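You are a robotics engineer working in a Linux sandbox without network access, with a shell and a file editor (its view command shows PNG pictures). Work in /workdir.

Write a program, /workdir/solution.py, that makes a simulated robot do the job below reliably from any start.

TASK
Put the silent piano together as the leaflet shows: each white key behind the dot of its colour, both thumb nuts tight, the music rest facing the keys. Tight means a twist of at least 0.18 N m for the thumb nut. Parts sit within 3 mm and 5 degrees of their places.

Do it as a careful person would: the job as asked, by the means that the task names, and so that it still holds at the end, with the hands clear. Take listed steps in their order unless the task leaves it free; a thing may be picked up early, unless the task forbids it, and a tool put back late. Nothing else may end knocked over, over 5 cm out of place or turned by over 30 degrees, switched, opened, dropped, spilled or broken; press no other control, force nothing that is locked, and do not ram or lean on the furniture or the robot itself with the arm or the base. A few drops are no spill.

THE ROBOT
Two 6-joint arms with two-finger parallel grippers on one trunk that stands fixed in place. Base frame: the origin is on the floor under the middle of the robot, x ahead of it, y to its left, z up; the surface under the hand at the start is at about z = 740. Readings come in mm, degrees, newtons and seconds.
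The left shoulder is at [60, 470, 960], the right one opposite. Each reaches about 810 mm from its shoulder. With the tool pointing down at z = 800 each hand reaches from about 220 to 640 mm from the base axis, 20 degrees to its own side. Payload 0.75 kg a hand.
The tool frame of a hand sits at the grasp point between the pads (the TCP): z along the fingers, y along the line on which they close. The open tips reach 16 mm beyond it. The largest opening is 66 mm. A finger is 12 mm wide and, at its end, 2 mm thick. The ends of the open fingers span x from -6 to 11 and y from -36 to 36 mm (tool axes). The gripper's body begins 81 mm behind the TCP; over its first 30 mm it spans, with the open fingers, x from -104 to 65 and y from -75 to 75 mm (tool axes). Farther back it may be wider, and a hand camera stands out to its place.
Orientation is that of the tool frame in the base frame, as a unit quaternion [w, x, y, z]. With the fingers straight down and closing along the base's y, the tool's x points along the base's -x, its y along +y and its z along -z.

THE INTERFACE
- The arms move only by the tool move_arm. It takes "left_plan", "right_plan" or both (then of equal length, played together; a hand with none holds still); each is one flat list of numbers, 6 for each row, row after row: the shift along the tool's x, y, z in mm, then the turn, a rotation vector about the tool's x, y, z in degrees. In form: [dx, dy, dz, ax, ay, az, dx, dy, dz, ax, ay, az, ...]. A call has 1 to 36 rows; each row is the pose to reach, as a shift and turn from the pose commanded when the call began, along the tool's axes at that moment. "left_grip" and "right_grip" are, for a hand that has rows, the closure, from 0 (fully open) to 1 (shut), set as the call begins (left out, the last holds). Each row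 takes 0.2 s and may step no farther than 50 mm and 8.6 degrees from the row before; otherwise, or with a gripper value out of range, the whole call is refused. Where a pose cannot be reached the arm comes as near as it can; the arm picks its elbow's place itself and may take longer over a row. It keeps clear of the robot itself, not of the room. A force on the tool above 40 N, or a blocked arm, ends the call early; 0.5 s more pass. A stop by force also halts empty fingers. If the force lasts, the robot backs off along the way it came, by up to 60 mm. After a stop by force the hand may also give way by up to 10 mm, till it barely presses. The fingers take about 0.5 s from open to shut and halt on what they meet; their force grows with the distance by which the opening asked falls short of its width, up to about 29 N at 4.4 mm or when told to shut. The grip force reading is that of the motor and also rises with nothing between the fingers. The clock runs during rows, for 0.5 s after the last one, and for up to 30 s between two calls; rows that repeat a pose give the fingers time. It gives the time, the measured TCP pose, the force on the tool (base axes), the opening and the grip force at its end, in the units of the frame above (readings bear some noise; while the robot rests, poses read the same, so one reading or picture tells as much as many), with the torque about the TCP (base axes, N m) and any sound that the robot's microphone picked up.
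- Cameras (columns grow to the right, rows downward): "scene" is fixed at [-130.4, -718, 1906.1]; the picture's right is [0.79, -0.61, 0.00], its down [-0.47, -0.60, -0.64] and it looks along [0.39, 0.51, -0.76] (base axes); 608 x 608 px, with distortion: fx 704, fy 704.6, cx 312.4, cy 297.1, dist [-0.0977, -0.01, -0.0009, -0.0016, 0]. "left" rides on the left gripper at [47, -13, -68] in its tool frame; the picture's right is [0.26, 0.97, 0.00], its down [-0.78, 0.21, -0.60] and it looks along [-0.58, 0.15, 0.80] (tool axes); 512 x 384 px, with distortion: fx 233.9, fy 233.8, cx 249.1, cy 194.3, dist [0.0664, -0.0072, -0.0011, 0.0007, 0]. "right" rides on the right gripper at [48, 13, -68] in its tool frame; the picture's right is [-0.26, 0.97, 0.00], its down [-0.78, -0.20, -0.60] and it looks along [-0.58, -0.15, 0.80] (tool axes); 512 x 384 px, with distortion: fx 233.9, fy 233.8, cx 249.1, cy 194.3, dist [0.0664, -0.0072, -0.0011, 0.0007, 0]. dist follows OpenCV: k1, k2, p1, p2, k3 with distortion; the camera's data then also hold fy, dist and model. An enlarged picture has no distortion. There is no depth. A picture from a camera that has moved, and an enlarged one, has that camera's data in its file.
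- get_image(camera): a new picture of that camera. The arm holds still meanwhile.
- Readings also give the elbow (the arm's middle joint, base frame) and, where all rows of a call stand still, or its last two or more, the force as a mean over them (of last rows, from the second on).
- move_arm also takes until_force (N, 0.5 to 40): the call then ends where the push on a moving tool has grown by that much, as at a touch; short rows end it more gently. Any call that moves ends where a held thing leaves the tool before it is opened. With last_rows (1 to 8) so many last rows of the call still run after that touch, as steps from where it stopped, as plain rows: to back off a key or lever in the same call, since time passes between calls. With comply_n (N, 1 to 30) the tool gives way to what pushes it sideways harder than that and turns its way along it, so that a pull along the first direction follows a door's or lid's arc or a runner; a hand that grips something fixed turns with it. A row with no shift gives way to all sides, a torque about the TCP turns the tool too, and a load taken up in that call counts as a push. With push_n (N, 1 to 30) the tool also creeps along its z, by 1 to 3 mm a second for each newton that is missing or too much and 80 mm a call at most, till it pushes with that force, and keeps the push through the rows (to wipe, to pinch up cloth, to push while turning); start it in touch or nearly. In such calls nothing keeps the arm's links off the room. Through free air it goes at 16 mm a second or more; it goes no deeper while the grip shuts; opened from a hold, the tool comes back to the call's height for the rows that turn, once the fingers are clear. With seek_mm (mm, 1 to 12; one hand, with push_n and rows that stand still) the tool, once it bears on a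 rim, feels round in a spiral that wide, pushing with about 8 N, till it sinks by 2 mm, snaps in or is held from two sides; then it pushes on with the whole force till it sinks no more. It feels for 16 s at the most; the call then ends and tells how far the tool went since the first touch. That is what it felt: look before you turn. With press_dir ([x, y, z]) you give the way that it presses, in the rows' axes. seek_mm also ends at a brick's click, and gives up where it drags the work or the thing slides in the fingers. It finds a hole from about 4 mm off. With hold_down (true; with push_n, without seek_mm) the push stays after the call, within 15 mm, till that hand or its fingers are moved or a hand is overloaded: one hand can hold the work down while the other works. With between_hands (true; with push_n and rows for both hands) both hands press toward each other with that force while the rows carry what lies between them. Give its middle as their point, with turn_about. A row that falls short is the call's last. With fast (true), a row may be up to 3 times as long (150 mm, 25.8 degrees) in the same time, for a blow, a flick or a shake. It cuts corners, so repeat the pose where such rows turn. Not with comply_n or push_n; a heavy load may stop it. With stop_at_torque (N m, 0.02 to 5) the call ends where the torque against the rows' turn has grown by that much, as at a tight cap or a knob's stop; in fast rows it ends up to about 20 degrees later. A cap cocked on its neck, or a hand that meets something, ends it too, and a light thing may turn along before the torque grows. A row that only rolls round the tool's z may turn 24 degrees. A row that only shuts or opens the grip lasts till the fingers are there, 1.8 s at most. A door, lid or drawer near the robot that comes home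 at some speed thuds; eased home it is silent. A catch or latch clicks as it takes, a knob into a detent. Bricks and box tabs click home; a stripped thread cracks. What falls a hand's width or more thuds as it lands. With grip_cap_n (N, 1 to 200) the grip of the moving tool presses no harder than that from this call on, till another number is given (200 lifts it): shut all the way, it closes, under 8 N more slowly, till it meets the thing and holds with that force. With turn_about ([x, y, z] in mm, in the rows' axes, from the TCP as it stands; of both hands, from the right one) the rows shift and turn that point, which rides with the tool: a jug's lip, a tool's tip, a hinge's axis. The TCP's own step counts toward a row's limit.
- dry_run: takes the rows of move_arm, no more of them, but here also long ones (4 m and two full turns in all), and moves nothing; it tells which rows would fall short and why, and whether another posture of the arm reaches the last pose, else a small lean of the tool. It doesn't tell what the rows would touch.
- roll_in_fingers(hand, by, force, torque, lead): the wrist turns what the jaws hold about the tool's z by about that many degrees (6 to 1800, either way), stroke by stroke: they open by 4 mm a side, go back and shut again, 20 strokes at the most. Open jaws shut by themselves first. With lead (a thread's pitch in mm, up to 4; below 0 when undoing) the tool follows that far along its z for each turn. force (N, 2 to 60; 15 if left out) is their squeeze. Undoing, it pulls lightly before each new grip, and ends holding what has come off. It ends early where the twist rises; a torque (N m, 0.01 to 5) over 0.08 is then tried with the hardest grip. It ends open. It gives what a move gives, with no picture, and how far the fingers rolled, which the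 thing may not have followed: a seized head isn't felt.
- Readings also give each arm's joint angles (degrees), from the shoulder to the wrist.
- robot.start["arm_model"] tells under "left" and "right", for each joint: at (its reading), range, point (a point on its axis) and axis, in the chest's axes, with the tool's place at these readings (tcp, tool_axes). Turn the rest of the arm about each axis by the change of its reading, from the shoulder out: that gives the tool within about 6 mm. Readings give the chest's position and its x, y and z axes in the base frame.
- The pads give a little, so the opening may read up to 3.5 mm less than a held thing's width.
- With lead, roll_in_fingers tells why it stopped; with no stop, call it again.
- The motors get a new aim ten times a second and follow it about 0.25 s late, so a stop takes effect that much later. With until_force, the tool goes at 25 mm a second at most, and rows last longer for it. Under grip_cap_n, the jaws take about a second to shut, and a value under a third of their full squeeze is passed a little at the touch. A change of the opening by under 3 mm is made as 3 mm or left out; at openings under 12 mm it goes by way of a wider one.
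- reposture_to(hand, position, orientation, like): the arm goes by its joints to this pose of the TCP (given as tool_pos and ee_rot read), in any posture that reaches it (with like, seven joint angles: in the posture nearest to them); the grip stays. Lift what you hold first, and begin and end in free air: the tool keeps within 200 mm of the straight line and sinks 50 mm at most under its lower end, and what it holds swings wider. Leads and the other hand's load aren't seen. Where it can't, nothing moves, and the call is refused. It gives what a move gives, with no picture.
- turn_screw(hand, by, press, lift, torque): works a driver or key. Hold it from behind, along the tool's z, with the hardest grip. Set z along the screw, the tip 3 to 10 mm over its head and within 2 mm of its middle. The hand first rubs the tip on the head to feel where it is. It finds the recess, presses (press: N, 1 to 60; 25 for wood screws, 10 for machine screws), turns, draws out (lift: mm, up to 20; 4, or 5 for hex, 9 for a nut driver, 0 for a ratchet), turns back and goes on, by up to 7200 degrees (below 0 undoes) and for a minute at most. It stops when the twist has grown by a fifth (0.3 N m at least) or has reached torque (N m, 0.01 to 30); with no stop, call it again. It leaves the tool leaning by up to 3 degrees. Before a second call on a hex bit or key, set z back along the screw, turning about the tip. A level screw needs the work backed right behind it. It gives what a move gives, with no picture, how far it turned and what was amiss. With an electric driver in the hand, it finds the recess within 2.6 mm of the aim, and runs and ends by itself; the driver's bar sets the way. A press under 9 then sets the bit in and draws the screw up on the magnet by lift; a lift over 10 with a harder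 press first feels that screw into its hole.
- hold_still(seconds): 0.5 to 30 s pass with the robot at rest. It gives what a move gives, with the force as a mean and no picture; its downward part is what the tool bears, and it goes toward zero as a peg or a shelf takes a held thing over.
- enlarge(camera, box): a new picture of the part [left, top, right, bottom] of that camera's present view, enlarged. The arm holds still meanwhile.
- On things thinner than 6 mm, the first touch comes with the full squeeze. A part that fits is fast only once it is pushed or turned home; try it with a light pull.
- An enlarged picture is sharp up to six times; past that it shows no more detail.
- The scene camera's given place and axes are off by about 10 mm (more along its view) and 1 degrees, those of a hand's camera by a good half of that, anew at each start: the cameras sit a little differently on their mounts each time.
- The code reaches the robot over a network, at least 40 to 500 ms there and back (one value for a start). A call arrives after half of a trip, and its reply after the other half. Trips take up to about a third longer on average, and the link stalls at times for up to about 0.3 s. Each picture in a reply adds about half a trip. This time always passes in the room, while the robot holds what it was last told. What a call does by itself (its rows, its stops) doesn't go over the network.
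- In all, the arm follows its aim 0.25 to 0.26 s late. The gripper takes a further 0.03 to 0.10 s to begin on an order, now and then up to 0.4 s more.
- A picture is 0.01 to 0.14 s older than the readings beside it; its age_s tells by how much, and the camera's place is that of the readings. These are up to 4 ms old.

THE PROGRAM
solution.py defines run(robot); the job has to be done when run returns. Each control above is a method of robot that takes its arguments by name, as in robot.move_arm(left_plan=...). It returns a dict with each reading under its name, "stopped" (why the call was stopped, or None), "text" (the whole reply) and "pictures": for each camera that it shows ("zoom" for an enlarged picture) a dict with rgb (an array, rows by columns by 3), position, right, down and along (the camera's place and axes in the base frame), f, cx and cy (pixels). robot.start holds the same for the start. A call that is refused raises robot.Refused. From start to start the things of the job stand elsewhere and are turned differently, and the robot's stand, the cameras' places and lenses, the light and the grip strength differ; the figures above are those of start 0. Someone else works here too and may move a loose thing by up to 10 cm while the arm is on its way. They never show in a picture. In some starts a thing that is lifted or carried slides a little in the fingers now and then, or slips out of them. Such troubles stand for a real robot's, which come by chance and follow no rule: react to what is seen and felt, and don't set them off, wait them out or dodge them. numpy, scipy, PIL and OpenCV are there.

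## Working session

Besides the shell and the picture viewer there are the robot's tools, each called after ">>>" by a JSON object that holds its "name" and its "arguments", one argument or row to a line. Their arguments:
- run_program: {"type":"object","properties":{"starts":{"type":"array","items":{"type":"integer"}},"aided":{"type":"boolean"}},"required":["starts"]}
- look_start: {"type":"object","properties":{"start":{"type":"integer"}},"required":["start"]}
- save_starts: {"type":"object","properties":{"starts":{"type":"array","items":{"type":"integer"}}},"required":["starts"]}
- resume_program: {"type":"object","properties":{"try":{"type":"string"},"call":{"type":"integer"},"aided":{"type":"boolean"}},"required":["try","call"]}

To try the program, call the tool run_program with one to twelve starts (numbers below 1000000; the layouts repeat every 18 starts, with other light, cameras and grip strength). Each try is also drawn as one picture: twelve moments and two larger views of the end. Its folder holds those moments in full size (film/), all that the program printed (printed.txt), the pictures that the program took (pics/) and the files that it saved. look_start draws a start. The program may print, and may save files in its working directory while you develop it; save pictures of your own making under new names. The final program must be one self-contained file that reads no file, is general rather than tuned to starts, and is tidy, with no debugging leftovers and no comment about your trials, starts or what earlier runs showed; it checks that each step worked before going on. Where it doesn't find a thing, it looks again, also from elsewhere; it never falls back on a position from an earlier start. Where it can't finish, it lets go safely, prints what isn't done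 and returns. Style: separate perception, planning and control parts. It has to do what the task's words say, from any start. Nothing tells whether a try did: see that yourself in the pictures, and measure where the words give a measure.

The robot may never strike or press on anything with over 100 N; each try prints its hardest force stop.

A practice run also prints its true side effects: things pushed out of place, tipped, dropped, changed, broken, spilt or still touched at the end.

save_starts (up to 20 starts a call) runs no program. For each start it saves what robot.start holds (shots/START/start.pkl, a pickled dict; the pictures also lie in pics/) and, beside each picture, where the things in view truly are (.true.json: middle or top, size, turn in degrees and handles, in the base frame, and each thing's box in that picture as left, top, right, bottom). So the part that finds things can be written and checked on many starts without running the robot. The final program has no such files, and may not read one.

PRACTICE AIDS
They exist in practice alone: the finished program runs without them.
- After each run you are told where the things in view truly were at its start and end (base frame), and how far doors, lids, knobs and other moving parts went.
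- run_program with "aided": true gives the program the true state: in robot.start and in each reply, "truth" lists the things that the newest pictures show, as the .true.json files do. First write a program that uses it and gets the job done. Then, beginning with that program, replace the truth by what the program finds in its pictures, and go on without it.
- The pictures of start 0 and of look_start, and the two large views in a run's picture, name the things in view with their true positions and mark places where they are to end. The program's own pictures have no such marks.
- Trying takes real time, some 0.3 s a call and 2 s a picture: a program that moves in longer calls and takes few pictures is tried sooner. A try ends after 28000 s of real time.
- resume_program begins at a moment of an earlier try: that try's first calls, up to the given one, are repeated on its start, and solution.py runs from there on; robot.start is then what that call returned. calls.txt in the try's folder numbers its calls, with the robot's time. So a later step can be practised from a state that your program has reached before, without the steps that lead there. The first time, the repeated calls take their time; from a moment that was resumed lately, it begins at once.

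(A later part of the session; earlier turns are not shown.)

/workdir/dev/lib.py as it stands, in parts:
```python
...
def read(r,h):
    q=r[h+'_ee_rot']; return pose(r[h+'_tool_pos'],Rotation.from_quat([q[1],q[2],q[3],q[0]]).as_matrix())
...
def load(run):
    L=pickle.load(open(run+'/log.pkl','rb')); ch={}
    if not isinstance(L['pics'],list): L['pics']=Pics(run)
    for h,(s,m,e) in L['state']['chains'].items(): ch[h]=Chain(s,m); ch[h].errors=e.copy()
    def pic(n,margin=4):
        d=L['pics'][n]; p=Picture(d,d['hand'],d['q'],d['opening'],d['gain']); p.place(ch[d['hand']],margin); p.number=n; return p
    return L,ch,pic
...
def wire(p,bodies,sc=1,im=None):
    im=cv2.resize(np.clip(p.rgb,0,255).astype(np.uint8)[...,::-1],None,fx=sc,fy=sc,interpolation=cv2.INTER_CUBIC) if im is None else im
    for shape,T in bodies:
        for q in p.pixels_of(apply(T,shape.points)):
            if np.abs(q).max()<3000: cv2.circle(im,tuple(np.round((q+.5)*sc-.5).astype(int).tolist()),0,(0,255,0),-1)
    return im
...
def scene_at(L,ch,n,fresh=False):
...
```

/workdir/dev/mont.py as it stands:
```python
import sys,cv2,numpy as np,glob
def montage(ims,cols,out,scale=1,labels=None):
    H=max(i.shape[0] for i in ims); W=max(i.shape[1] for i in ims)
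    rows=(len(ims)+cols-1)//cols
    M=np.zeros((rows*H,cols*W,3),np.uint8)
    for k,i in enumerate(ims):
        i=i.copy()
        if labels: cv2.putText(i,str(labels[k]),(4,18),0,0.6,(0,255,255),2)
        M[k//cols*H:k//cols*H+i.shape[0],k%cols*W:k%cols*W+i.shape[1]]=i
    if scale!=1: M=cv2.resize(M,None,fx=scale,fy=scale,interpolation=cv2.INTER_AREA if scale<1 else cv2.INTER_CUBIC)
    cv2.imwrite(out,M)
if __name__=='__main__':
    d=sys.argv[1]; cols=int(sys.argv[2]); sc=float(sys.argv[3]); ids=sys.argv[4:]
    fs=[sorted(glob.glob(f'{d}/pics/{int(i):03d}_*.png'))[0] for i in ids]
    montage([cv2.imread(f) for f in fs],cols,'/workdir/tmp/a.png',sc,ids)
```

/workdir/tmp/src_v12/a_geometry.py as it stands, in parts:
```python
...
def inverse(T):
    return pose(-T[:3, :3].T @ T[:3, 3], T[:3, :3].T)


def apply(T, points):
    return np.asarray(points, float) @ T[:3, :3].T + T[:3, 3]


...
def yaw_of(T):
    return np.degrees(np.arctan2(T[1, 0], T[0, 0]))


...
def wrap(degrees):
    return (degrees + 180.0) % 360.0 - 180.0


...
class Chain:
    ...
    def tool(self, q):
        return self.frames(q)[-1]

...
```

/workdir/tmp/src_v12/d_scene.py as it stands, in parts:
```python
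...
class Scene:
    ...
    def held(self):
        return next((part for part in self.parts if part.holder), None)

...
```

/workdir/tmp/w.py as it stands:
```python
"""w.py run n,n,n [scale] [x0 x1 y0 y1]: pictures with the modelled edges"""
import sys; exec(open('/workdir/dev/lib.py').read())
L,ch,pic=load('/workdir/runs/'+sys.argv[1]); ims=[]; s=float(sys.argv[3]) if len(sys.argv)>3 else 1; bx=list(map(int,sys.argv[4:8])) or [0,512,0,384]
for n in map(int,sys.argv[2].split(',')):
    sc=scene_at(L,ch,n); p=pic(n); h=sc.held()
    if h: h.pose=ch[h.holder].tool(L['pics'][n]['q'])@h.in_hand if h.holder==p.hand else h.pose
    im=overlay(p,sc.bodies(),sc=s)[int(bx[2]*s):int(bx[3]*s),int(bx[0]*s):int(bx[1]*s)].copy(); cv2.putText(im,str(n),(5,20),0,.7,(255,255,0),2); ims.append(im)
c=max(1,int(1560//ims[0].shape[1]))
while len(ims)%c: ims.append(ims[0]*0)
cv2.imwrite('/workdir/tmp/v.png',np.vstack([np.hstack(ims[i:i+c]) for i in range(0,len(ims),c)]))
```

```bash
cd /workdir && ls runs | tail -50 | tr '\n' ' '; for r in runs/021_start*/; do echo "== $r"; awk '/FETCH music rest/{f=1} f' $r/notes.txt | grep -E "FETCH|INSERT|offsets|hold pic|LOWER|lowered|above_seat|TROUBLE|SEATED|RUB" | head -24 | cut -c1-170; done 2>/dev/null | head -190
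```

```text
016_start8 016_start9 017_start18 017_start19 017_start20 017_start21 017_start22 017_start23 017_start25 017_start27 017_start28 017_start29 017_start34 017_start35 018_start1 018_start12 018_start36 018_start39 018_start4 018_start42 018_start44 018_start48 018_start49 018_start50 018_start51 018_start53 019_start54 019_start55 019_start56 019_start57 019_start58 019_start59 019_start60 019_start61 019_start62 019_start63 019_start64 019_start65 021_start59 021_start61 021_start62 021_start63 021_start73 021_start75 021_start76 021_start77 021_start79 021_start80 021_start81 021_start97 == runs/021_start59/
[764 1740] FETCH music rest right 0,13,68/30 yaw180 cost 0.4 at [ 339.02 -446.44] 
[770 1752]   hold pic 192 [ 0.08  0.15 -0.13  0.06 -0.06 -0.02] 30/1.00
[770 1752] INSERT music rest [ 0. 43. 57.] lift 0.0 q [ 29.  45.  61.  28.  64. 104.]
[772 1758]   hold pic 193 [ 0.  0.  0.  0. -0. -0.] 8/0.80 8/0.80 7/0.70 8/0.80 0/0.00 6/0.60 8/0.80 3/0.25 0/0.00
[772 1758]   offsets [ 0.9  -0.57 24.98  0.89 -1.36 25.16]
[774 1762]   hold pic 194 [-0.  0.  0.  0. -0.  0.] 14/0.93 15/1.00 15/0.94 15/1.00 15/0.94 15/0.94 15/0.94 15/0.94 15/1.00
[774 1762]   offsets [-0.06  0.13 12.89 -0.06  0.27 12.7 ]
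[774 1762]   LOWER
[776 1765]   hold pic 195 [ 0.  0.  0. -0.  0. -0.] 11/1.00 12/1.00 0/0.00 12/1.00 0/0.00 12/1.00 12/1.00 7/0.70 12/1.00
[776 1765]   offsets [-0.06  0.75  1.36 -0.07  0.59  1.09]
[777 1768]   lowered [-0.04  0.72  0.89 -0.04  0.53  0.41]
[780 1771]   above_seat pic 196 0.1440857336589041 [ 0.08 -0.1   0.14  0.08  0.12 -0.09] 41/0.69 43/0.72 43/0.72
[780 1771] SEATED music rest
== runs/021_start61/
[709 1613] FETCH music rest right 0,13,67/15 yaw0 cost 1.2 at [ 399.2  -275.75] relay to [ 381. -140.]
[716 1629]   hold pic 174 [-0.18 -0.83  0.44 -0.47 -0.03 -0.01] 79/0.58 80/0.58 80/0.58 81/0.58 79/0.58 80/0.58 80/0.58 80/0.58 75/0.22
[721 1638] FETCH music rest left 0,13,70/52 yaw0 cost 1.0 at [ 381.6  -140.51] 
[730 1664]   hold pic 177 [ 0.26 -0.25  0.35 -0.03 -0.13 -0.01] 55/0.98
[730 1664] INSERT music rest [ 0. 43. 57.] lift 0.0 q [-26.  55.  53. -55.  60. -89.]
[733 1678]   hold pic 178 [ 0.81  0.08  0.26  0.11 -0.5   0.04] 44/0.92
[733 1678]   offsets [ 1.5  -0.18 26.76  1.49  0.5  28.18]
[735 1681]   hold pic 179 [ 0.31  0.07  0.15  0.05 -0.16  0.07] 40/0.89
[735 1681]   offsets [ 0.91  0.22 14.36  0.91 -0.25 14.95]
[735 1681]   LOWER
[737 1684]   hold pic 180 [ 0.24  0.07  0.11  0.01 -0.09  0.11] 42/0.88 41/0.87 42/0.89 42/0.88 44/0.90 42/0.89 41/0.89 41/0.89 42/0.89
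[737 1684]   offsets [ 0.92 -0.21  2.54  0.92  0.53  3.2 ]
[738 1687]   lowered [ 1.03 -0.17  2.13  1.02  0.86  3.19]
[741 1690]   above_seat pic 181 0.6015019982625684 [-0.04 -0.06  0.6  -0.04  0.03  0.35] 44/0.90 44/0.90 45/0.90
[741 1690] SEATED music rest
== runs/021_start62/
[703 1473] FETCH music rest right 0,13,67/15 yaw180 cost 0.0 at [ 303.27 -511.85] 
[709 1486]   hold pic 174 [ 0.05 -0.23  0.22 -0.11 -0.09 -0.04] 36/0.95
[709 1486] INSERT music rest [ 0. 43. 57.] lift 0.0 q [ 37.  43.  61.   9.  67. 122.]
[711 1492]   hold pic 175 [-0.  0. -0.  0.  0. -0.] 0/0.00 0/0.00 0/0.00 0/0.00 0/0.00 0/0.00 0/0.00 18/0.62 0/0.00
[711 1492]   offsets [ 2.36 -0.43 23.26  2.36 -0.91 24.02]
[713 1496]   hold pic 176 [-0. -0.  0.  0. -0. -0.] 0/0.00 0/0.00 0/0.00 0/0.00 0/0.00 0/0.00 0/0.00 0/0.00 0/0.00
[713 1496]   offsets [-0.7  -0.76 11.86 -0.71 -0.4  12.24]
[713 1496]   LOWER
[715 1498]   hold pic 177 [-0. -0.  0.  0. -0. -0.] 0/0.00 0/0.00 0/0.00 0/0.00 0/0.00 0/0.00 0/0.00 0/0.00 0/0.00
[715 1498]   offsets [-1.2   1.65  8.28 -1.2   1.36  7.31]
[716 1500]   RUB
[718 1503]   hold pic 178 [ 0. -0.  0. -0.  0. -0.] 0/0.00 0/0.00 0/0.00 0/0.00 0/0.00 0/0.00 0/0.00 0/0.00 0/0.00
[718 1503]   offsets [-1.75  0.17  8.63 -1.76  0.07  6.88]
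[719 1506]   RUB
[721 1509]   hold pic 179 [-0.  0.  0. -0. -0. -0.] 0/0.00 0/0.00 0/0.00 0/0.00 0/0.00 0/0.00 0/0.00 0/0.00 0/0.00
[721 1509]   offsets [-1.71  0.2   8.6  -1.72  0.18  6.71]
[722 1511]   RUB
[724 1515]   hold pic 180 [ 0.  0.  0. -0. -0.  0.] 0/0.00 0/0.00 0/0.00 0/0.00 0/0.00 0/0.00 0/0.00 0/0.00 0/0.00
[724 1515]   offsets [-1.77 -0.85  8.73 -1.79 -0.01  6.66]
[725 1517]   RUB
[727 1520]   hold pic 181 [0. 0. 0. 0. 0. 0.] 0/0.00 0/0.00 0/0.00 0/0.00 0/0.00 0/0.00 0/0.00 0/0.00 0/0.00
[727 1520]   offsets [-1.98 -0.77  8.84 -2.01  0.27  6.36]
[727 1520] TROUBLE in lower the music rest didn't go over its pins
[728 1522] INSERT music rest [ 0. 43. 57.] lift 0.0 q [ 37.  43.  61.   9.  68. 122.]
== runs/021_start63/
[748 1512] FETCH music rest right 0,13,68/30 yaw180 cost 0.4 at [ 350.96 -486.21] 
[754 1524]   hold pic 198 [ 0.39 -0.15  0.18  0.05 -0.28 -0.01] 63/0.92
[754 1524] INSERT music rest [ 0. 43. 57.] lift 0.0 q [ 23.  47.  58.  30.  67. 101.]
[756 1530]   hold pic 199 [ 0.03  0.02  0.06  0.04 -0.02 -0.03] 38/0.83 40/0.85 19/0.23 20/0.15 40/0.83 40/0.85 39/0.81 30/0.23 41/0.85
[756 1530]   offsets [ 0.28  0.42 25.86  0.28  0.06 26.37]
[759 1536]   hold pic 200 [ 0.45  0.25  0.39  0.15  0.69 -0.09] 39/0.76 40/0.83 17/0.23 40/0.78 41/0.80 41/0.80 43/0.86 36/0.75 21/0.15
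[759 1536]   offsets [-0.11  0.16 14.84 -0.13  0.39 12.76]
[759 1536]   LOWER
[761 1539]   hold pic 201 [ 0.43  0.04  0.01  0.04 -0.32 -0.12] 37/0.77 36/0.75 22/0.33 36/0.75 21/0.46 36/0.75 36/0.75 9/0.16 37/0.77
[761 1539]   offsets [ 1.06  0.15  1.76  1.05 -0.19  0.57]
[762 1542]   lowered [0.9  0.36 1.39 0.9  0.05 0.27]
[765 1545]   above_seat pic 202 0.2245082336919908 [ 0.2   0.04 -0.1   0.2  -0.07  0.22] 56/0.88 56/0.88 57/0.86
[765 1545] SEATED music rest
== runs/021_start73/
== runs/021_start75/
[536 1111] FETCH music rest right 0,13,67/15 yaw0 cost 0.3 at [ 252.18 -450.07] relay to [ 381. -420.]
[542 1122]   hold pic 153 [-0.37 -0.3   0.26 -0.22  0.08 -0.04] 73/0.58 74/0.58 70/0.15 74/0.58 70/0.15 74/0.58 73/0.58 74/0.58 74/0.58
[561 1161] FETCH thumb nut right 4,0,4/0 yaw0 cost 0.6 at [ 226.35 -324.78] 
[568 1179]   hold pic 158 [ 0.12 -0.03 -0.04  0.01 -0.01  0.  ] 35/0.97
[568 1179] INSERT thumb nut [-109.   43.   57.] lift 0.0 q [  52.   46.   64.    5.   68. -146.]
[570 1184]   hold pic 159 [-0.06 -0.05  0.07  0.01  0.14  0.  ] 33/0.97
[570 1184]   offsets [-1.55 -0.17 25.19]
[575 1195]   hold pic 160 [-0.   -0.04  0.02  0.01  0.09  0.  ] 34/0.97
[575 1195]   offsets [ 0.98  0.66 12.63]
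[580 1205]   hold pic 161 [ 0.01 -0.01  0.02  0.    0.06  0.  ] 34/0.97
[580 1205]   offsets [ 0.48 -0.75 11.18]
[582 1208]   hold pic 162 [-0.08 -0.03  0.06  0.01  0.08  0.  ] 33/0.97
[680 1375] SEATED thumb nut
[695 1406] FETCH music rest right 0,13,67/15 yaw180 cost 0.0 at [ 381.31 -420.36] 
[702 1422]   hold pic 178 [ 0.2   0.06 -0.04  0.05 -0.13 -0.  ] 36/1.00
[702 1422] INSERT music rest [ 0. 43. 57.] lift 0.0 q [ 46.  35.  75.  18.  60. 124.]
[705 1430]   hold pic 179 [ 0.  0.  0. -0. -0. -0.] 0/0.00 0/0.00 0/0.00 0/0.00 0/0.00 0/0.00 0/0.00 0/0.00 0/0.00
[705 1430]   offsets [ 0.2   0.6  26.59  0.2   0.52 26.19]
[708 1436]   hold pic 180 [ 0.  0.  0.  0. -0.  0.] 0/0.00 0/0.00 0/0.00 0/0.00 0/0.00 0/0.00 0/0.00 0/0.00 0/0.00
[708 1436]   offsets [ 0.44 -0.39 12.59  0.44 -0.38 12.88]
[708 1436]   LOWER
[710 1439]   hold pic 181 [ 0.  0.  0.  0.  0. -0.] 0/0.00 0/0.00 0/0.00 0/0.00 0/0.00 0/0.00 0/0.00 0/0.00 0/0.00
[710 1439]   offsets [-0.23 -0.24  1.86 -0.23  0.19  1.82]
[711 1441]   lowered [-0.2  -0.46  0.59 -0.21  0.42  0.57]
== runs/021_start76/
[669 1344] FETCH music rest right 0,13,67/15 yaw180 cost 0.1 at [261.42 -25.17] 
[671 1348] TROUBLE in confirm the music rest isn't where it was
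[691 1423] FETCH music rest right 28,13,67/15 yaw180 cost 0.4 at [ 370.05 -575.76] 
[698 1440]   hold pic 180 [ 0.61  0.01 -0.22 -0.03 -0.54 -0.13] 36/1.00
[698 1440] INSERT music rest [ 0. 43. 57.] lift 0.0 q [ 26.  44.  57.  14.  73. 107.]
[700 1447]   hold pic 181 [-0.  0.  0.  0. -0. -0.] 0/0.00 0/0.00 0/0.00 0/0.00 0/0.00 0/0.00 0/0.00 0/0.00 0/0.00
[700 1447]   offsets [ 1.95 -0.94 24.96  1.95 -1.58 25.19]
[702 1450]   hold pic 182 [-0.  0.  0.  0. -0.  0.] 10/0.91 0/0.00 0/0.00 0/0.00 0/0.00 0/0.00 0/0.00 0/0.00 0/0.00
[702 1450]   offsets [-0.77 -0.24 13.16 -0.77  0.05 13.68]
[702 1450]   LOWER
[704 1453]   hold pic 183 [-0.  0.  0.  0.  0. -0.] 0/0.00 0/0.00 0/0.00 0/0.00 0/0.00 0/0.00 0/0.00 0/0.00 0/0.00
[704 1453]   offsets [ 0.18 -0.05  1.69  0.18  0.53  1.21]
[705 1455]   lowered [-0.17  0.28  1.96 -0.17  0.75  1.07]
[708 1458]   above_seat pic 184 0.8338928979436827 [ 0.01 -0.02  0.83  0.01 -0.01  0.83] 19/0.86 20/0.83 20/0.83
[708 1458] SEATED music rest
== runs/021_start77/
[773 1555] FETCH music rest right 0,13,68/30 yaw180 cost 0.4 at [ 339.56 -446.43] 
[779 1567]   hold pic 195 [-0.24 -0.01 -0.12 -0.14  0.04 -0.16] 30/0.65 40/0.93 41/0.95 40/0.93 41/0.95 41/0.95 39/0.93 40/0.93 41/0.95
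[779 1567] INSERT music rest [ 0. 43. 57.] lift 0.0 q [ 30.  44.  62.  28.  63. 107.]
[781 1573]   hold pic 196 [-0. -0.  0. -0. -0. -0.] 11/0.65 11/0.69 13/0.81 12/0.80 11/0.73 13/0.81 13/0.81 11/0.79 12/0.80
[781 1573]   offsets [ 0.53 -2.13 23.61  0.52 -2.36 22.88]
[783 1576]   hold pic 197 [-0.  0. -0. -0.  0. -0.] 14/1.00 14/1.00 14/1.00 14/1.00 0/0.00 14/1.00 14/1.00 14/1.00 12/1.00
[783 1576]   offsets [-0.69  0.07 10.79 -0.69  0.08 10.84]
[783 1576]   LOWER
[785 1579]   hold pic 198 [-0.  0. -0. -0. -0.  0.] 10/0.77 9/0.82 0/0.00 7/0.64 0/0.00 10/0.77 9/0.82 10/0.77 10/0.91
[785 1579]   offsets [-1.38  2.79  7.31 -1.39  2.13  6.46]
[786 1581]   RUB
[788 1584]   hold pic 199 [ 0.  0.  0. -0. -0. -0.] 13/1.00 13/1.00 11/1.00 12/1.00 11/1.00 12/1.00 12/1.00 12/1.00 11/1.00
[788 1584]   offsets [ 0.37 -0.85  0.68  0.37 -0.46  0.14]
[789 1587]   lowered [-0.12 -0.34  1.39 -0.12 -0.15  0.95]
[792 1590]   above_seat pic 200 0.3674246827093208 [ 0.04  0.08 -0.07  0.04 -0.11  0.37] 32/0.73 32/0.73 31/0.69
[792 1590] SEATED music rest
== runs/021_start79/
[798 1500] FETCH music rest right 0,13,67/15 yaw0 cost 1.2 at [ 399.51 -276.42] relay to [ 381. -140.]
[806 1520]   hold pic 199 [-0.22 -0.49  0.37 -0.33  0.05 -0.02] 69/0.58 70/0.58 69/0.58 69/0.58 69/0.58 69/0.58 69/0.58 69/0.58 69/0.58
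[811 1527] FETCH music rest left 0,13,70/52 yaw0 cost 1.0 at [ 380.22 -139.67] 
[819 1548]   hold pic 202 [ 1.44 -0.23  0.53  0.01 -1.04 -0.13] 49/0.86 53/1.00 53/0.98 53/1.00 53/1.00 52/1.00 53/0.98 52/1.00 53/0.98
[819 1548] INSERT music rest [ 0. 43. 57.] lift 0.0 q [-26.  55.  52. -53.  60. -90.]
[822 1561]   hold pic 203 [-0.08 -0.08  0.27  0.1   0.09 -0.01] 41/0.98
[822 1561]   offsets [-0.87 -2.88 25.22 -0.87 -3.43 24.38]
[824 1563]   hold pic 204 [-0.05 -0.02  0.12  0.03  0.1   0.07] 35/0.97
[824 1563]   offsets [-0.72 -0.7  12.69 -0.72 -0.95 12.17]
[824 1563]   LOWER
[826 1565]   hold pic 205 [-0.07 -0.05  0.14  0.03  0.09  0.03] 37/1.00
[826 1565]   offsets [-0.6  -0.34  1.4  -0.6  -0.05  1.38]
[827 1567]   lowered [-0.58 -0.52  0.36 -0.58 -0.11  0.54]
[830 1570]   above_seat pic 206 1.3806321695952377 [-0.05 -0.1   1.38 -0.05  0.09  0.92] 48/1.00 47/1.00 47/1.00
[830 1570] SEATED music rest
== runs/021_start80/
[670 1193] FETCH music rest right 0,13,67/15 yaw180 cost 0.0 at [ 302.95 -512.7 ] 
[676 1204]   hold pic 168 [-0.14  0.15 -0.03  0.05 -0.08 -0.16] 45/1.00
[676 1204] INSERT music rest [ 0. 43. 57.] lift 0.0 q [ 37.  42.  63.   9.  66. 123.]
[678 1210]   hold pic 169 [ 0.  0. -0.  0. -0.  0.] 0/0.00 0/0.00 0/0.00 0/0.00 0/0.00 0/0.00 0/0.00 0/0.00 0/0.00
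[678 1210]   offsets [ 2.16 -1.17 23.34  2.16 -1.41 24.33]
[680 1213]   hold pic 170 [-0.  0.  0.  0. -0. -0.] 11/0.92 9/0.82 11/1.00 0/0.00 10/1.00 11/1.00 0/0.00 0/0.00 0/0.00
[680 1213]   offsets [ 0.4   0.55 11.37  0.4   0.51 11.52]
[680 1213]   LOWER
[682 1215]   hold pic 171 [ 0.  0.  0. -0. -0. -0.] 0/0.00 3/0.09 0/0.00 0/0.00 3/0.09 4/0.12 3/0.09 0/0.00 0/0.00
[682 1215]   offsets [0.16 4.43 8.12 0.15 3.37 6.81]
[683 1217]   RUB
[685 1220]   hold pic 172 [ 0.  0.  0.  0. -0. -0.] 0/0.00 0/0.00 0/0.00 0/0.00 0/0.00 0/0.00 0/0.00 0/0.00 0/0.00
[685 1220]   offsets [1.64 3.52 6.09 1.62 2.03 4.67]
[686 1222]   RUB
[688 1225]   hold pic 173 [ 0.  0.  0.  0. -0. -0.] 0/0.00 0/0.00 0/0.00 0/0.00 0/0.00 0/0.00 0/0.00 0/0.00 1/0.03
[688 1225]   offsets [2.37 3.82 5.37 2.35 2.23 4.31]
[689 1227]   RUB
[691 1230]   hold pic 174 [ 0.  0.  0. -0.  0. -0.] 0/0.00 0/0.00 0/0.00 0/0.00 0/0.00 0/0.00 0/0.00 0/0.00 0/0.00
[691 1230]   offsets [3.38 4.41 4.3  3.37 2.64 3.95]
[692 1232]   lowered [3.54 3.77 4.44 3.53 2.59 4.08]
[695 1234]   above_seat pic 175 None [3.45 4.56 4.92 3.44 3.   4.42] 12/0.24 11/0.15 2/0.04
[697 1238]   above_seat pic 176 None [3.99 4.21 4.95 3.98 2.93 4.27] 2/0.04 4/0.07 4/0.06
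[699 1241]   above_seat pic 177 None [3.94 4.01 4.77 3.93 2.55 4.27] 2/0.04 10/0.15 10/0.15
[699 1241] TROUBLE in insert the music rest isn't on its pins
== runs/021_start81/
[693 1323] FETCH music rest right 0,13,68/30 yaw180 cost 0.4 at [ 351.68 -486.56] 
[699 1334]   hold pic 179 [ 0.29 -0.   -0.03  0.   -0.16  0.04] 57/0.98
[699 1334] INSERT music rest [ 0. 43. 57.] lift 0.0 q [ 23.  47.  56.  30.  68. 101.]
[701 1340]   hold pic 180 [ 0.02 -0.    0.04  0.02 -0.02 -0.01] 29/0.74 30/0.79 17/0.46 30/0.79 29/0.76 30/0.79 30/0.79 29/0.74 29/0.74
[701 1340]   offsets [ 0.07 -0.79 25.04  0.07 -0.98 25.07]
[703 1344]   hold pic 181 [ 0.01  0.08  0.01  0.06 -0.01 -0.  ] 34/0.83 35/0.85 34/0.83 35/0.85 34/0.83 35/0.85 35/0.85 33/0.82 24/0.53
[703 1344]   offsets [-0.42 -0.02 12.58 -0.42 -0.39 12.8 ]
[703 1344]   LOWER
[705 1346]   hold pic 182 [ 1.63 -0.07  0.61 -0.32 -0.3   0.44] 27/0.60 33/0.69 19/0.44 23/0.55 19/0.44 33/0.69 33/0.67 21/0.51 10/0.26
[705 1346]   offsets [-0.83  2.34 10.59 -0.83  2.34  9.5 ]
[706 1349]   RUB
[708 1352]   hold pic 183 [ 0.69 -0.95 -0.09 -0.52 -0.38  0.15] 28/0.72 36/0.78 19/0.33 28/0.72 36/0.78 36/0.78 36/0.78 4/0.08 22/0.47
[708 1352]   offsets [-1.27  1.9  10.6  -1.27  1.26  9.4 ]
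[709 1355]   RUB
[711 1358]   hold pic 184 [ 0.55  0.01  0.01  0.07 -0.54 -0.23] 36/0.80 35/0.80 14/0.15 31/0.79 35/0.80 35/0.80 35/0.80 35/0.80 20/0.15
[711 1358]   offsets [-1.21  0.92 10.62 -1.21  0.38  9.54]
[712 1360]   RUB
[714 1363]   hold pic 185 [ 0.76  0.04 -0.1   0.03 -0.39  0.19] 41/0.82 40/0.83 19/0.42 41/0.82 41/0.84 40/0.83 42/0.82 7/0.14 23/0.51
[714 1363]   offsets [-1.01 -0.95 10.47 -1.02 -0.73  8.97]
[715 1366]   RUB
```

```bash
cd /workdir && awk '/FETCH music rest/{f=1} f' runs/021_start81/notes.txt | grep -E "FETCH|INSERT|offsets|LOWER|lowered|above_seat|TROUBLE|SEATED|RUB|bed pic" | tail -22 | cut -c1-140; python3 tmp/w.py 021_start80 168,170,171,174 1.5
```

```text
[701 1340]   offsets [ 0.07 -0.79 25.04  0.07 -0.98 25.07]
[703 1344]   bed pic 181 [ 0.04 -0.09  0.25 -0.02  0.02 -0.01] 652/0.93
[703 1344]   offsets [-0.42 -0.02 12.58 -0.42 -0.39 12.8 ]
[703 1344]   LOWER
[705 1346]   bed pic 182 [ 0.04  0.16 -0.47 -0.01 -0.05 -0.01] 662/0.93
[705 1346]   offsets [-0.83  2.34 10.59 -0.83  2.34  9.5 ]
[706 1349]   RUB
[708 1352]   bed pic 183 [-0.18  0.13  0.29 -0.02  0.04  0.  ] 652/0.92
[708 1352]   offsets [-1.27  1.9  10.6  -1.27  1.26  9.4 ]
[709 1355]   RUB
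[711 1358]   bed pic 184 [-0.   -0.08 -0.05  0.01  0.02 -0.01] 636/0.91
[711 1358]   offsets [-1.21  0.92 10.62 -1.21  0.38  9.54]
[712 1360]   RUB
[714 1363]   bed pic 185 [-0.22  0.11 -0.01  0.03  0.    0.  ] 628/0.92
[714 1363]   offsets [-1.01 -0.95 10.47 -1.02 -0.73  8.97]
[715 1366]   RUB
[717 1369]   bed pic 186 [ 0.16 -0.07 -0.02 -0.04 -0.02 -0.02] 659/0.93
[717 1369]   offsets [ 1.91 -1.55  1.17  1.91 -2.29  0.83]
[718 1371]   lowered [ 0.78 -0.02  0.69  0.78 -0.75  0.42]
[721 1375]   bed pic 187 [-0.11 -0.58  0.06  0.02  0.03  0.02] 724/0.90
[721 1375]   above_seat pic 187 0.4411302742780855 [ 0.14  0.05  0.03  0.14 -0.12  0.44] 50/0.76 50/0.76 50/0.76
[721 1375] SEATED music rest
```

View /workdir/tmp/v.png

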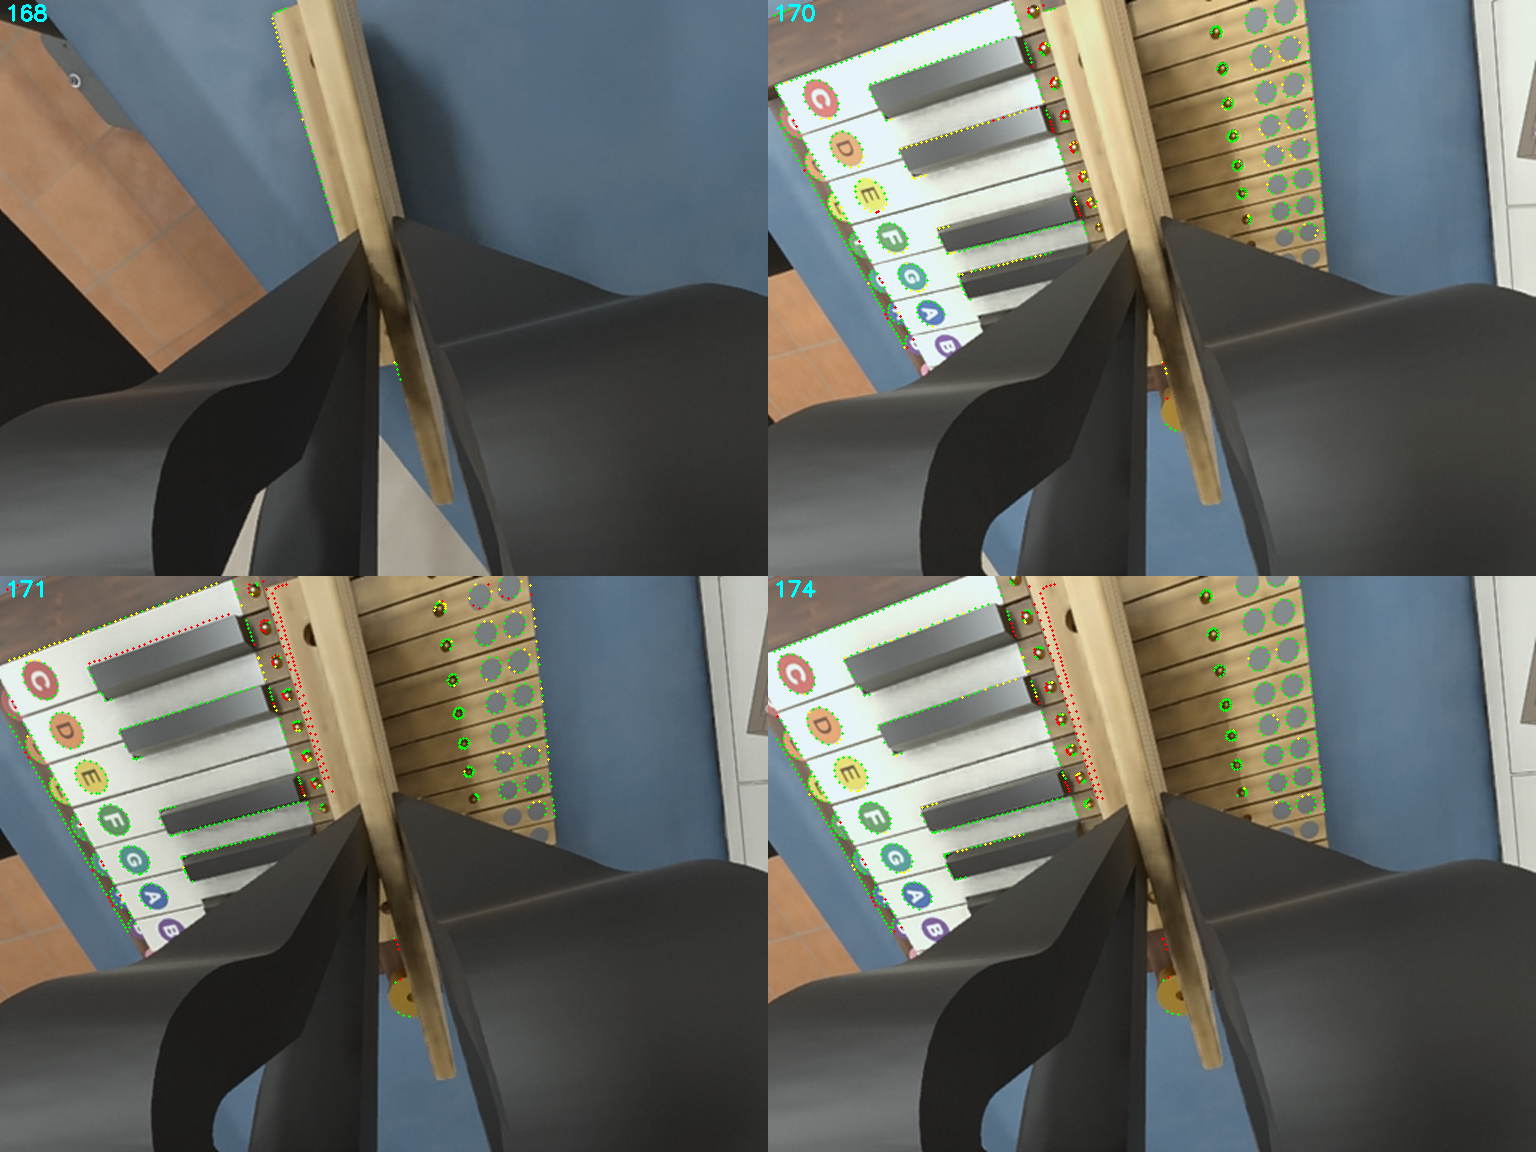

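```bash
cd /workdir && cat > tmp/k1.py <<'E'
import sys; exec(open('/workdir/dev/lib.py').read())
L,ch,pic=load('/workdir/runs/021_start80')
for t in L['pics'][170]['truth']:
    if 'rest' in t['name'] or 'rail' in t['name'] or 'bed' in t['name']: print(t)
E
python3 tmp/k1.py | cut -c1-600
```

```text
{'name': 'key bed', 'centre': [441.0, -98.0, 772.0], 'size': [244.0, 280.0, 65.0], 'yaw': -92.0, 'tilt': 0, 'foot_top_z': [740.0, 805.0]}
{'name': 'key rail', 'centre': [483.0, -99.0, 796.0], 'size': [244.0, 28.0, 24.0], 'yaw': 88.0, 'tilt': 0, 'foot_top_z': [784.0, 807.0]}
{'name': 'music rest', 'centre': [486.0, -101.0, 852.0], 'size': [144.0, 28.0, 85.0], 'yaw': -93.0, 'tilt': 0, 'foot_top_z': [809.0, 895.0]}
```

```bash
cd /workdir && cat > tmp/k1.py <<'E'
import sys; exec(open('/workdir/dev/lib.py').read())
for run in sys.argv[1:]:
    L,ch,pic=load('/workdir/runs/'+run); print('==',run); shown=0
    for n in L['pics'].ids[-75:]:
        d=L['pics'][n]; row=d['parts'][-1]
        if not row[2]: continue
        tr={t['name']:t for t in d['truth'] or []}
        if not all(k in tr for k in('music rest','key rail','key bed')): continue
        R,Ra,B=tr['music rest'],tr['key rail'],tr['key bed']
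        bed=d['parts'][0][1]; est=ch[row[2]].tool(d['q'])@row[3]
        e=apply(inverse(bed)@est,(0,2,42.75))-(0,45,57+42.75)
        if np.abs(e[:2]).max()>12: continue
        rot=bed[:3,:3].T
        t=rot@(np.array(R['centre'])-Ra['centre'])-(0,2,42.75+14-11.8)
        ra=rot@(np.array(Ra['centre'])-B['centre'])-(0,43,0)
        print(n,'est',e.round(1),'true',t.round(1),'yaw est %.1f true %d tilt %s'%(wrap(yaw_of(est)-yaw_of(bed)),(R['yaw']-Ra['yaw']+90)%180-90,R['tilt']),'rail',ra[:2].round(1),'open %.1f'%d['opening']); shown+=1
        if shown>int(os.environ.get('N',4)): break
E
python3 tmp/k1.py 021_start{59,61,62,63,75,76,77,79,80,81,97} | cut -c1-200
```

```text
== 021_start59
193 est [ 0.7 -0.9 27.1] true [ 1.  0. 24.] yaw est -0.3 true 0 tilt 0 rail [ 0.5 -1. ] open 4.9
194 est [-0.3  0.  12.8] true [-0.1  1.1 11. ] yaw est 0.1 true 0 tilt 1 rail [ 0.5 -1. ] open 4.9
195 est [0.4 0.6 1.6] true [-0.1  1.1  0. ] yaw est -0.2 true 0 tilt 0 rail [ 0.5 -1. ] open 5.2
== 021_start61
178 est [ 0.7  0.4 27.6] true [ 2.  1. 25.] yaw est 0.1 true 1 tilt 0 rail [-0.1 -1. ] open 4.9
179 est [ 0.6  0.  14.5] true [ 2.   0.9 12.1] yaw est -0.3 true 0 tilt 0 rail [-0.2 -1. ] open 4.9
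180 est [0.3 0.8 2.7] true [1.  1.  0.1] yaw est 0.3 true 0 tilt 1 rail [-0.2 -1. ] open 4.9
== 021_start62
175 est [ 2.  -0.6 23.7] true [ 2.9 -0.8 15. ] yaw est -0.3 true -1 tilt 1 rail [-1.   0.1] open 4.9
176 est [-1.  -0.3 12.2] true [-0.  0.  4.] yaw est 0.1 true 0 tilt 0 rail [-1. -0.] open 4.9
177 est [-0.8  1.5  7.6] true [1.  1.2 0. ] yaw est -0.2 true 0 tilt 1 rail [-1.   0.1] open 5.2
178 est [-0.9 -0.3  7.8] true [-0.  0. -1.] yaw est -0.0 true 0 tilt 0 rail [-1.  0.] open 5.2
179 est [-1.1 -0.2  7.6] true [ 1.   0.1 -1. ] yaw est 0.0 true 0 tilt 0 rail [-1.  0.] open 5.2
== 021_start63
199 est [ 0.1  0.  26.3] true [ 0.2  0.2 25. ] yaw est -0.2 true 0 tilt 0 rail [0.9 0.1] open 5.0
200 est [-0.7  0.3 13.4] true [-0.   0.2 12. ] yaw est 0.2 true 0 tilt 1 rail [0.7 0.1] open 5.0
201 est [ 1.5 -0.   1. ] true [0.  0.2 0. ] yaw est -0.1 true 0 tilt 0 rail [0.7 0.1] open 5.0
== 021_start75
179 est [-0.2  0.7 26.5] true [-0.8  1.2 25. ] yaw est 0.0 true 0 tilt 0 rail [ 0.1 -0.8] open 4.9
180 est [ 0.2 -0.1 13.9] true [ 0.2 -0.  11. ] yaw est 0.0 true 0 tilt 0 rail [ 0.2 -0.8] open 4.9
181 est [ 0.  -0.3  0.6] true [-1.  -0.8  1. ] yaw est 0.2 true 0 tilt 0 rail [0.2 0.2] open 5.1
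== 021_start76
181 est [ 1.3 -0.6 25.1] true [ 1.1 -0.1 24. ] yaw est -0.3 true -1 tilt 1 rail [ 0.  -0.9] open 4.9
182 est [-1.1 -0.1 13.9] true [-1.8  0.2 12.1] yaw est 0.1 true -1 tilt 0 rail [ 0.1 -0.9] open 4.9
183 est [0.4 0.1 1.2] true [0.2 1.  0. ] yaw est 0.3 true 0 tilt 0 rail [ 0.  -0.9] open 4.9
== 021_start77
196 est [ 0.6 -2.1 23.9] true [ 0. -2. 23.] yaw est -0.1 true -1 tilt 1 rail [ 0.4 -0.9] open 5.0
197 est [-0.7  0.2 11.3] true [-0.9  0.  10.1] yaw est -0.0 true 0 tilt 0 rail [ 0.4 -0.9] open 5.0
198 est [-0.9  2.2  6.4] true [-1.  1.  7.] yaw est -0.3 true 0 tilt 2 rail [ 0.4 -0.9] open 5.0
199 est [ 0.6 -1.   0.3] true [ 0.1 -0.9  0. ] yaw est 0.2 true 0 tilt 1 rail [ 0.5 -0.9] open 5.0
== 021_start79
203 est [-0.7 -2.5 24.6] true [ 0.9 -1.8 24.1] yaw est -0.3 true 0 tilt 1 rail [-1.3 -0.9] open 5.1
204 est [-0.2 -0.9 12.9] true [ 1.1  0.1 11. ] yaw est -0.2 true 0 tilt 1 rail [-1.3 -1. ] open 5.1
205 est [-0.9  0.   1.4] true [1.1 1.1 0. ] yaw est 0.2 true 0 tilt 0 rail [-1.3 -1. ] open 5.1
== 021_start80
169 est [ 1.9 -0.9 24.2] true [ 3.  -0.8 23. ] yaw est -0.1 true -1 tilt 0 rail [-0.7 -1. ] open 5.3
170 est [ 0.   0.7 11.7] true [ 1.9  1.1 11. ] yaw est -0.1 true -1 tilt 0 rail [-0.7 -1. ] open 5.3
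171 est [0.9 3.5 7. ] true [1.8 3.1 8. ] yaw est -0.5 true -1 tilt 2 rail [-0.7 -1. ] open 5.3
172 est [2.1 2.6 5.3] true [1.8 3.1 6. ] yaw est -0.8 true -1 tilt 4 rail [-0.7 -1. ] open 5.3
173 est [2.8 2.9 4.9] true [2.8 3.2 5. ] yaw est -0.8 true -1 tilt 4 rail [-0.7 -1. ] open 5.3
== 021_start81
180 est [-0.6 -0.5 24.8] true [-1.   0.2 24. ] yaw est -0.1 true 0 tilt 0 rail [ 1.3 -1. ] open 5.1
181 est [-0.4 -0.3 12.9] true [-1.8  1.2 12. ] yaw est -0.2 true 0 tilt 0 rail [ 1.3 -1. ] open 5.1
182 est [-1.9  2.3  9. ] true [-2.8  2.2  9. ] yaw est -0.4 true 0 tilt 2 rail [ 1.3 -1. ] open 5.3
183 est [-1.3  2.1 10.4] true [-2.7  2.2  9.1] yaw est -0.5 true 0 tilt 0 rail [ 1.3 -1. ] open 5.1
184 est [-0.9 -0.1 10.1] true [-2.8  1.2  9.1] yaw est -0.1 true 0 tilt 1 rail [ 1.3 -1. ] open 5.1
== 021_start97
205 est [-0.1 -0.3 25.9] true [ 2.9  0.  22.1] yaw est 0.1 true 0 tilt 2 rail [-0.7 -1. ] open 5.0
206 est [-1.   0.3 12.5] true [0.9 0.9 8.1] yaw est -0.1 true 0 tilt 0 rail [-0.8 -1. ] open 5.0
207 est [-1.2  0.6  3.8] true [0.9 1.  0.1] yaw est 0.3 true 0 tilt 0 rail [-0.8 -1. ] open 5.0
```

```bash
cd /workdir && cat > tmp/k2.py <<'E'
import sys; exec(open('/workdir/dev/lib.py').read())
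ims=[]
for a in sys.argv[1:]:
    run,n=a.split(':'); n=int(n); L,ch,pic=load('/workdir/runs/'+run); sc=scene_at(L,ch,n); p=pic(n); h=sc.held()
    h.pose=ch[h.holder].tool(L['pics'][n]['q'])@h.in_hand
    im=wire(p,[(h.shape,h.pose)],sc=2); m=cv2.resize(p.blind.astype(np.uint8),None,fx=2,fy=2,interpolation=0)
    cs,_=cv2.findContours(m,cv2.RETR_LIST,cv2.CHAIN_APPROX_NONE); cv2.drawContours(im,cs,-1,(0,0,255),1)
    im=im[:,260:780].copy(); cv2.putText(im,a[-6:],(5,20),0,.7,(255,255,0),2); ims.append(im)
while len(ims)%3: ims.append(ims[0]*0)
cv2.imwrite('/workdir/tmp/v.png',np.vstack([np.hstack(ims[i:i+3]) for i in range(0,len(ims),3)]))
E
python3 tmp/k2.py 021_start62:174 021_start62:175 021_start97:205 021_start81:179 021_start81:180 021_start79:203
```

```text
(no output)
```

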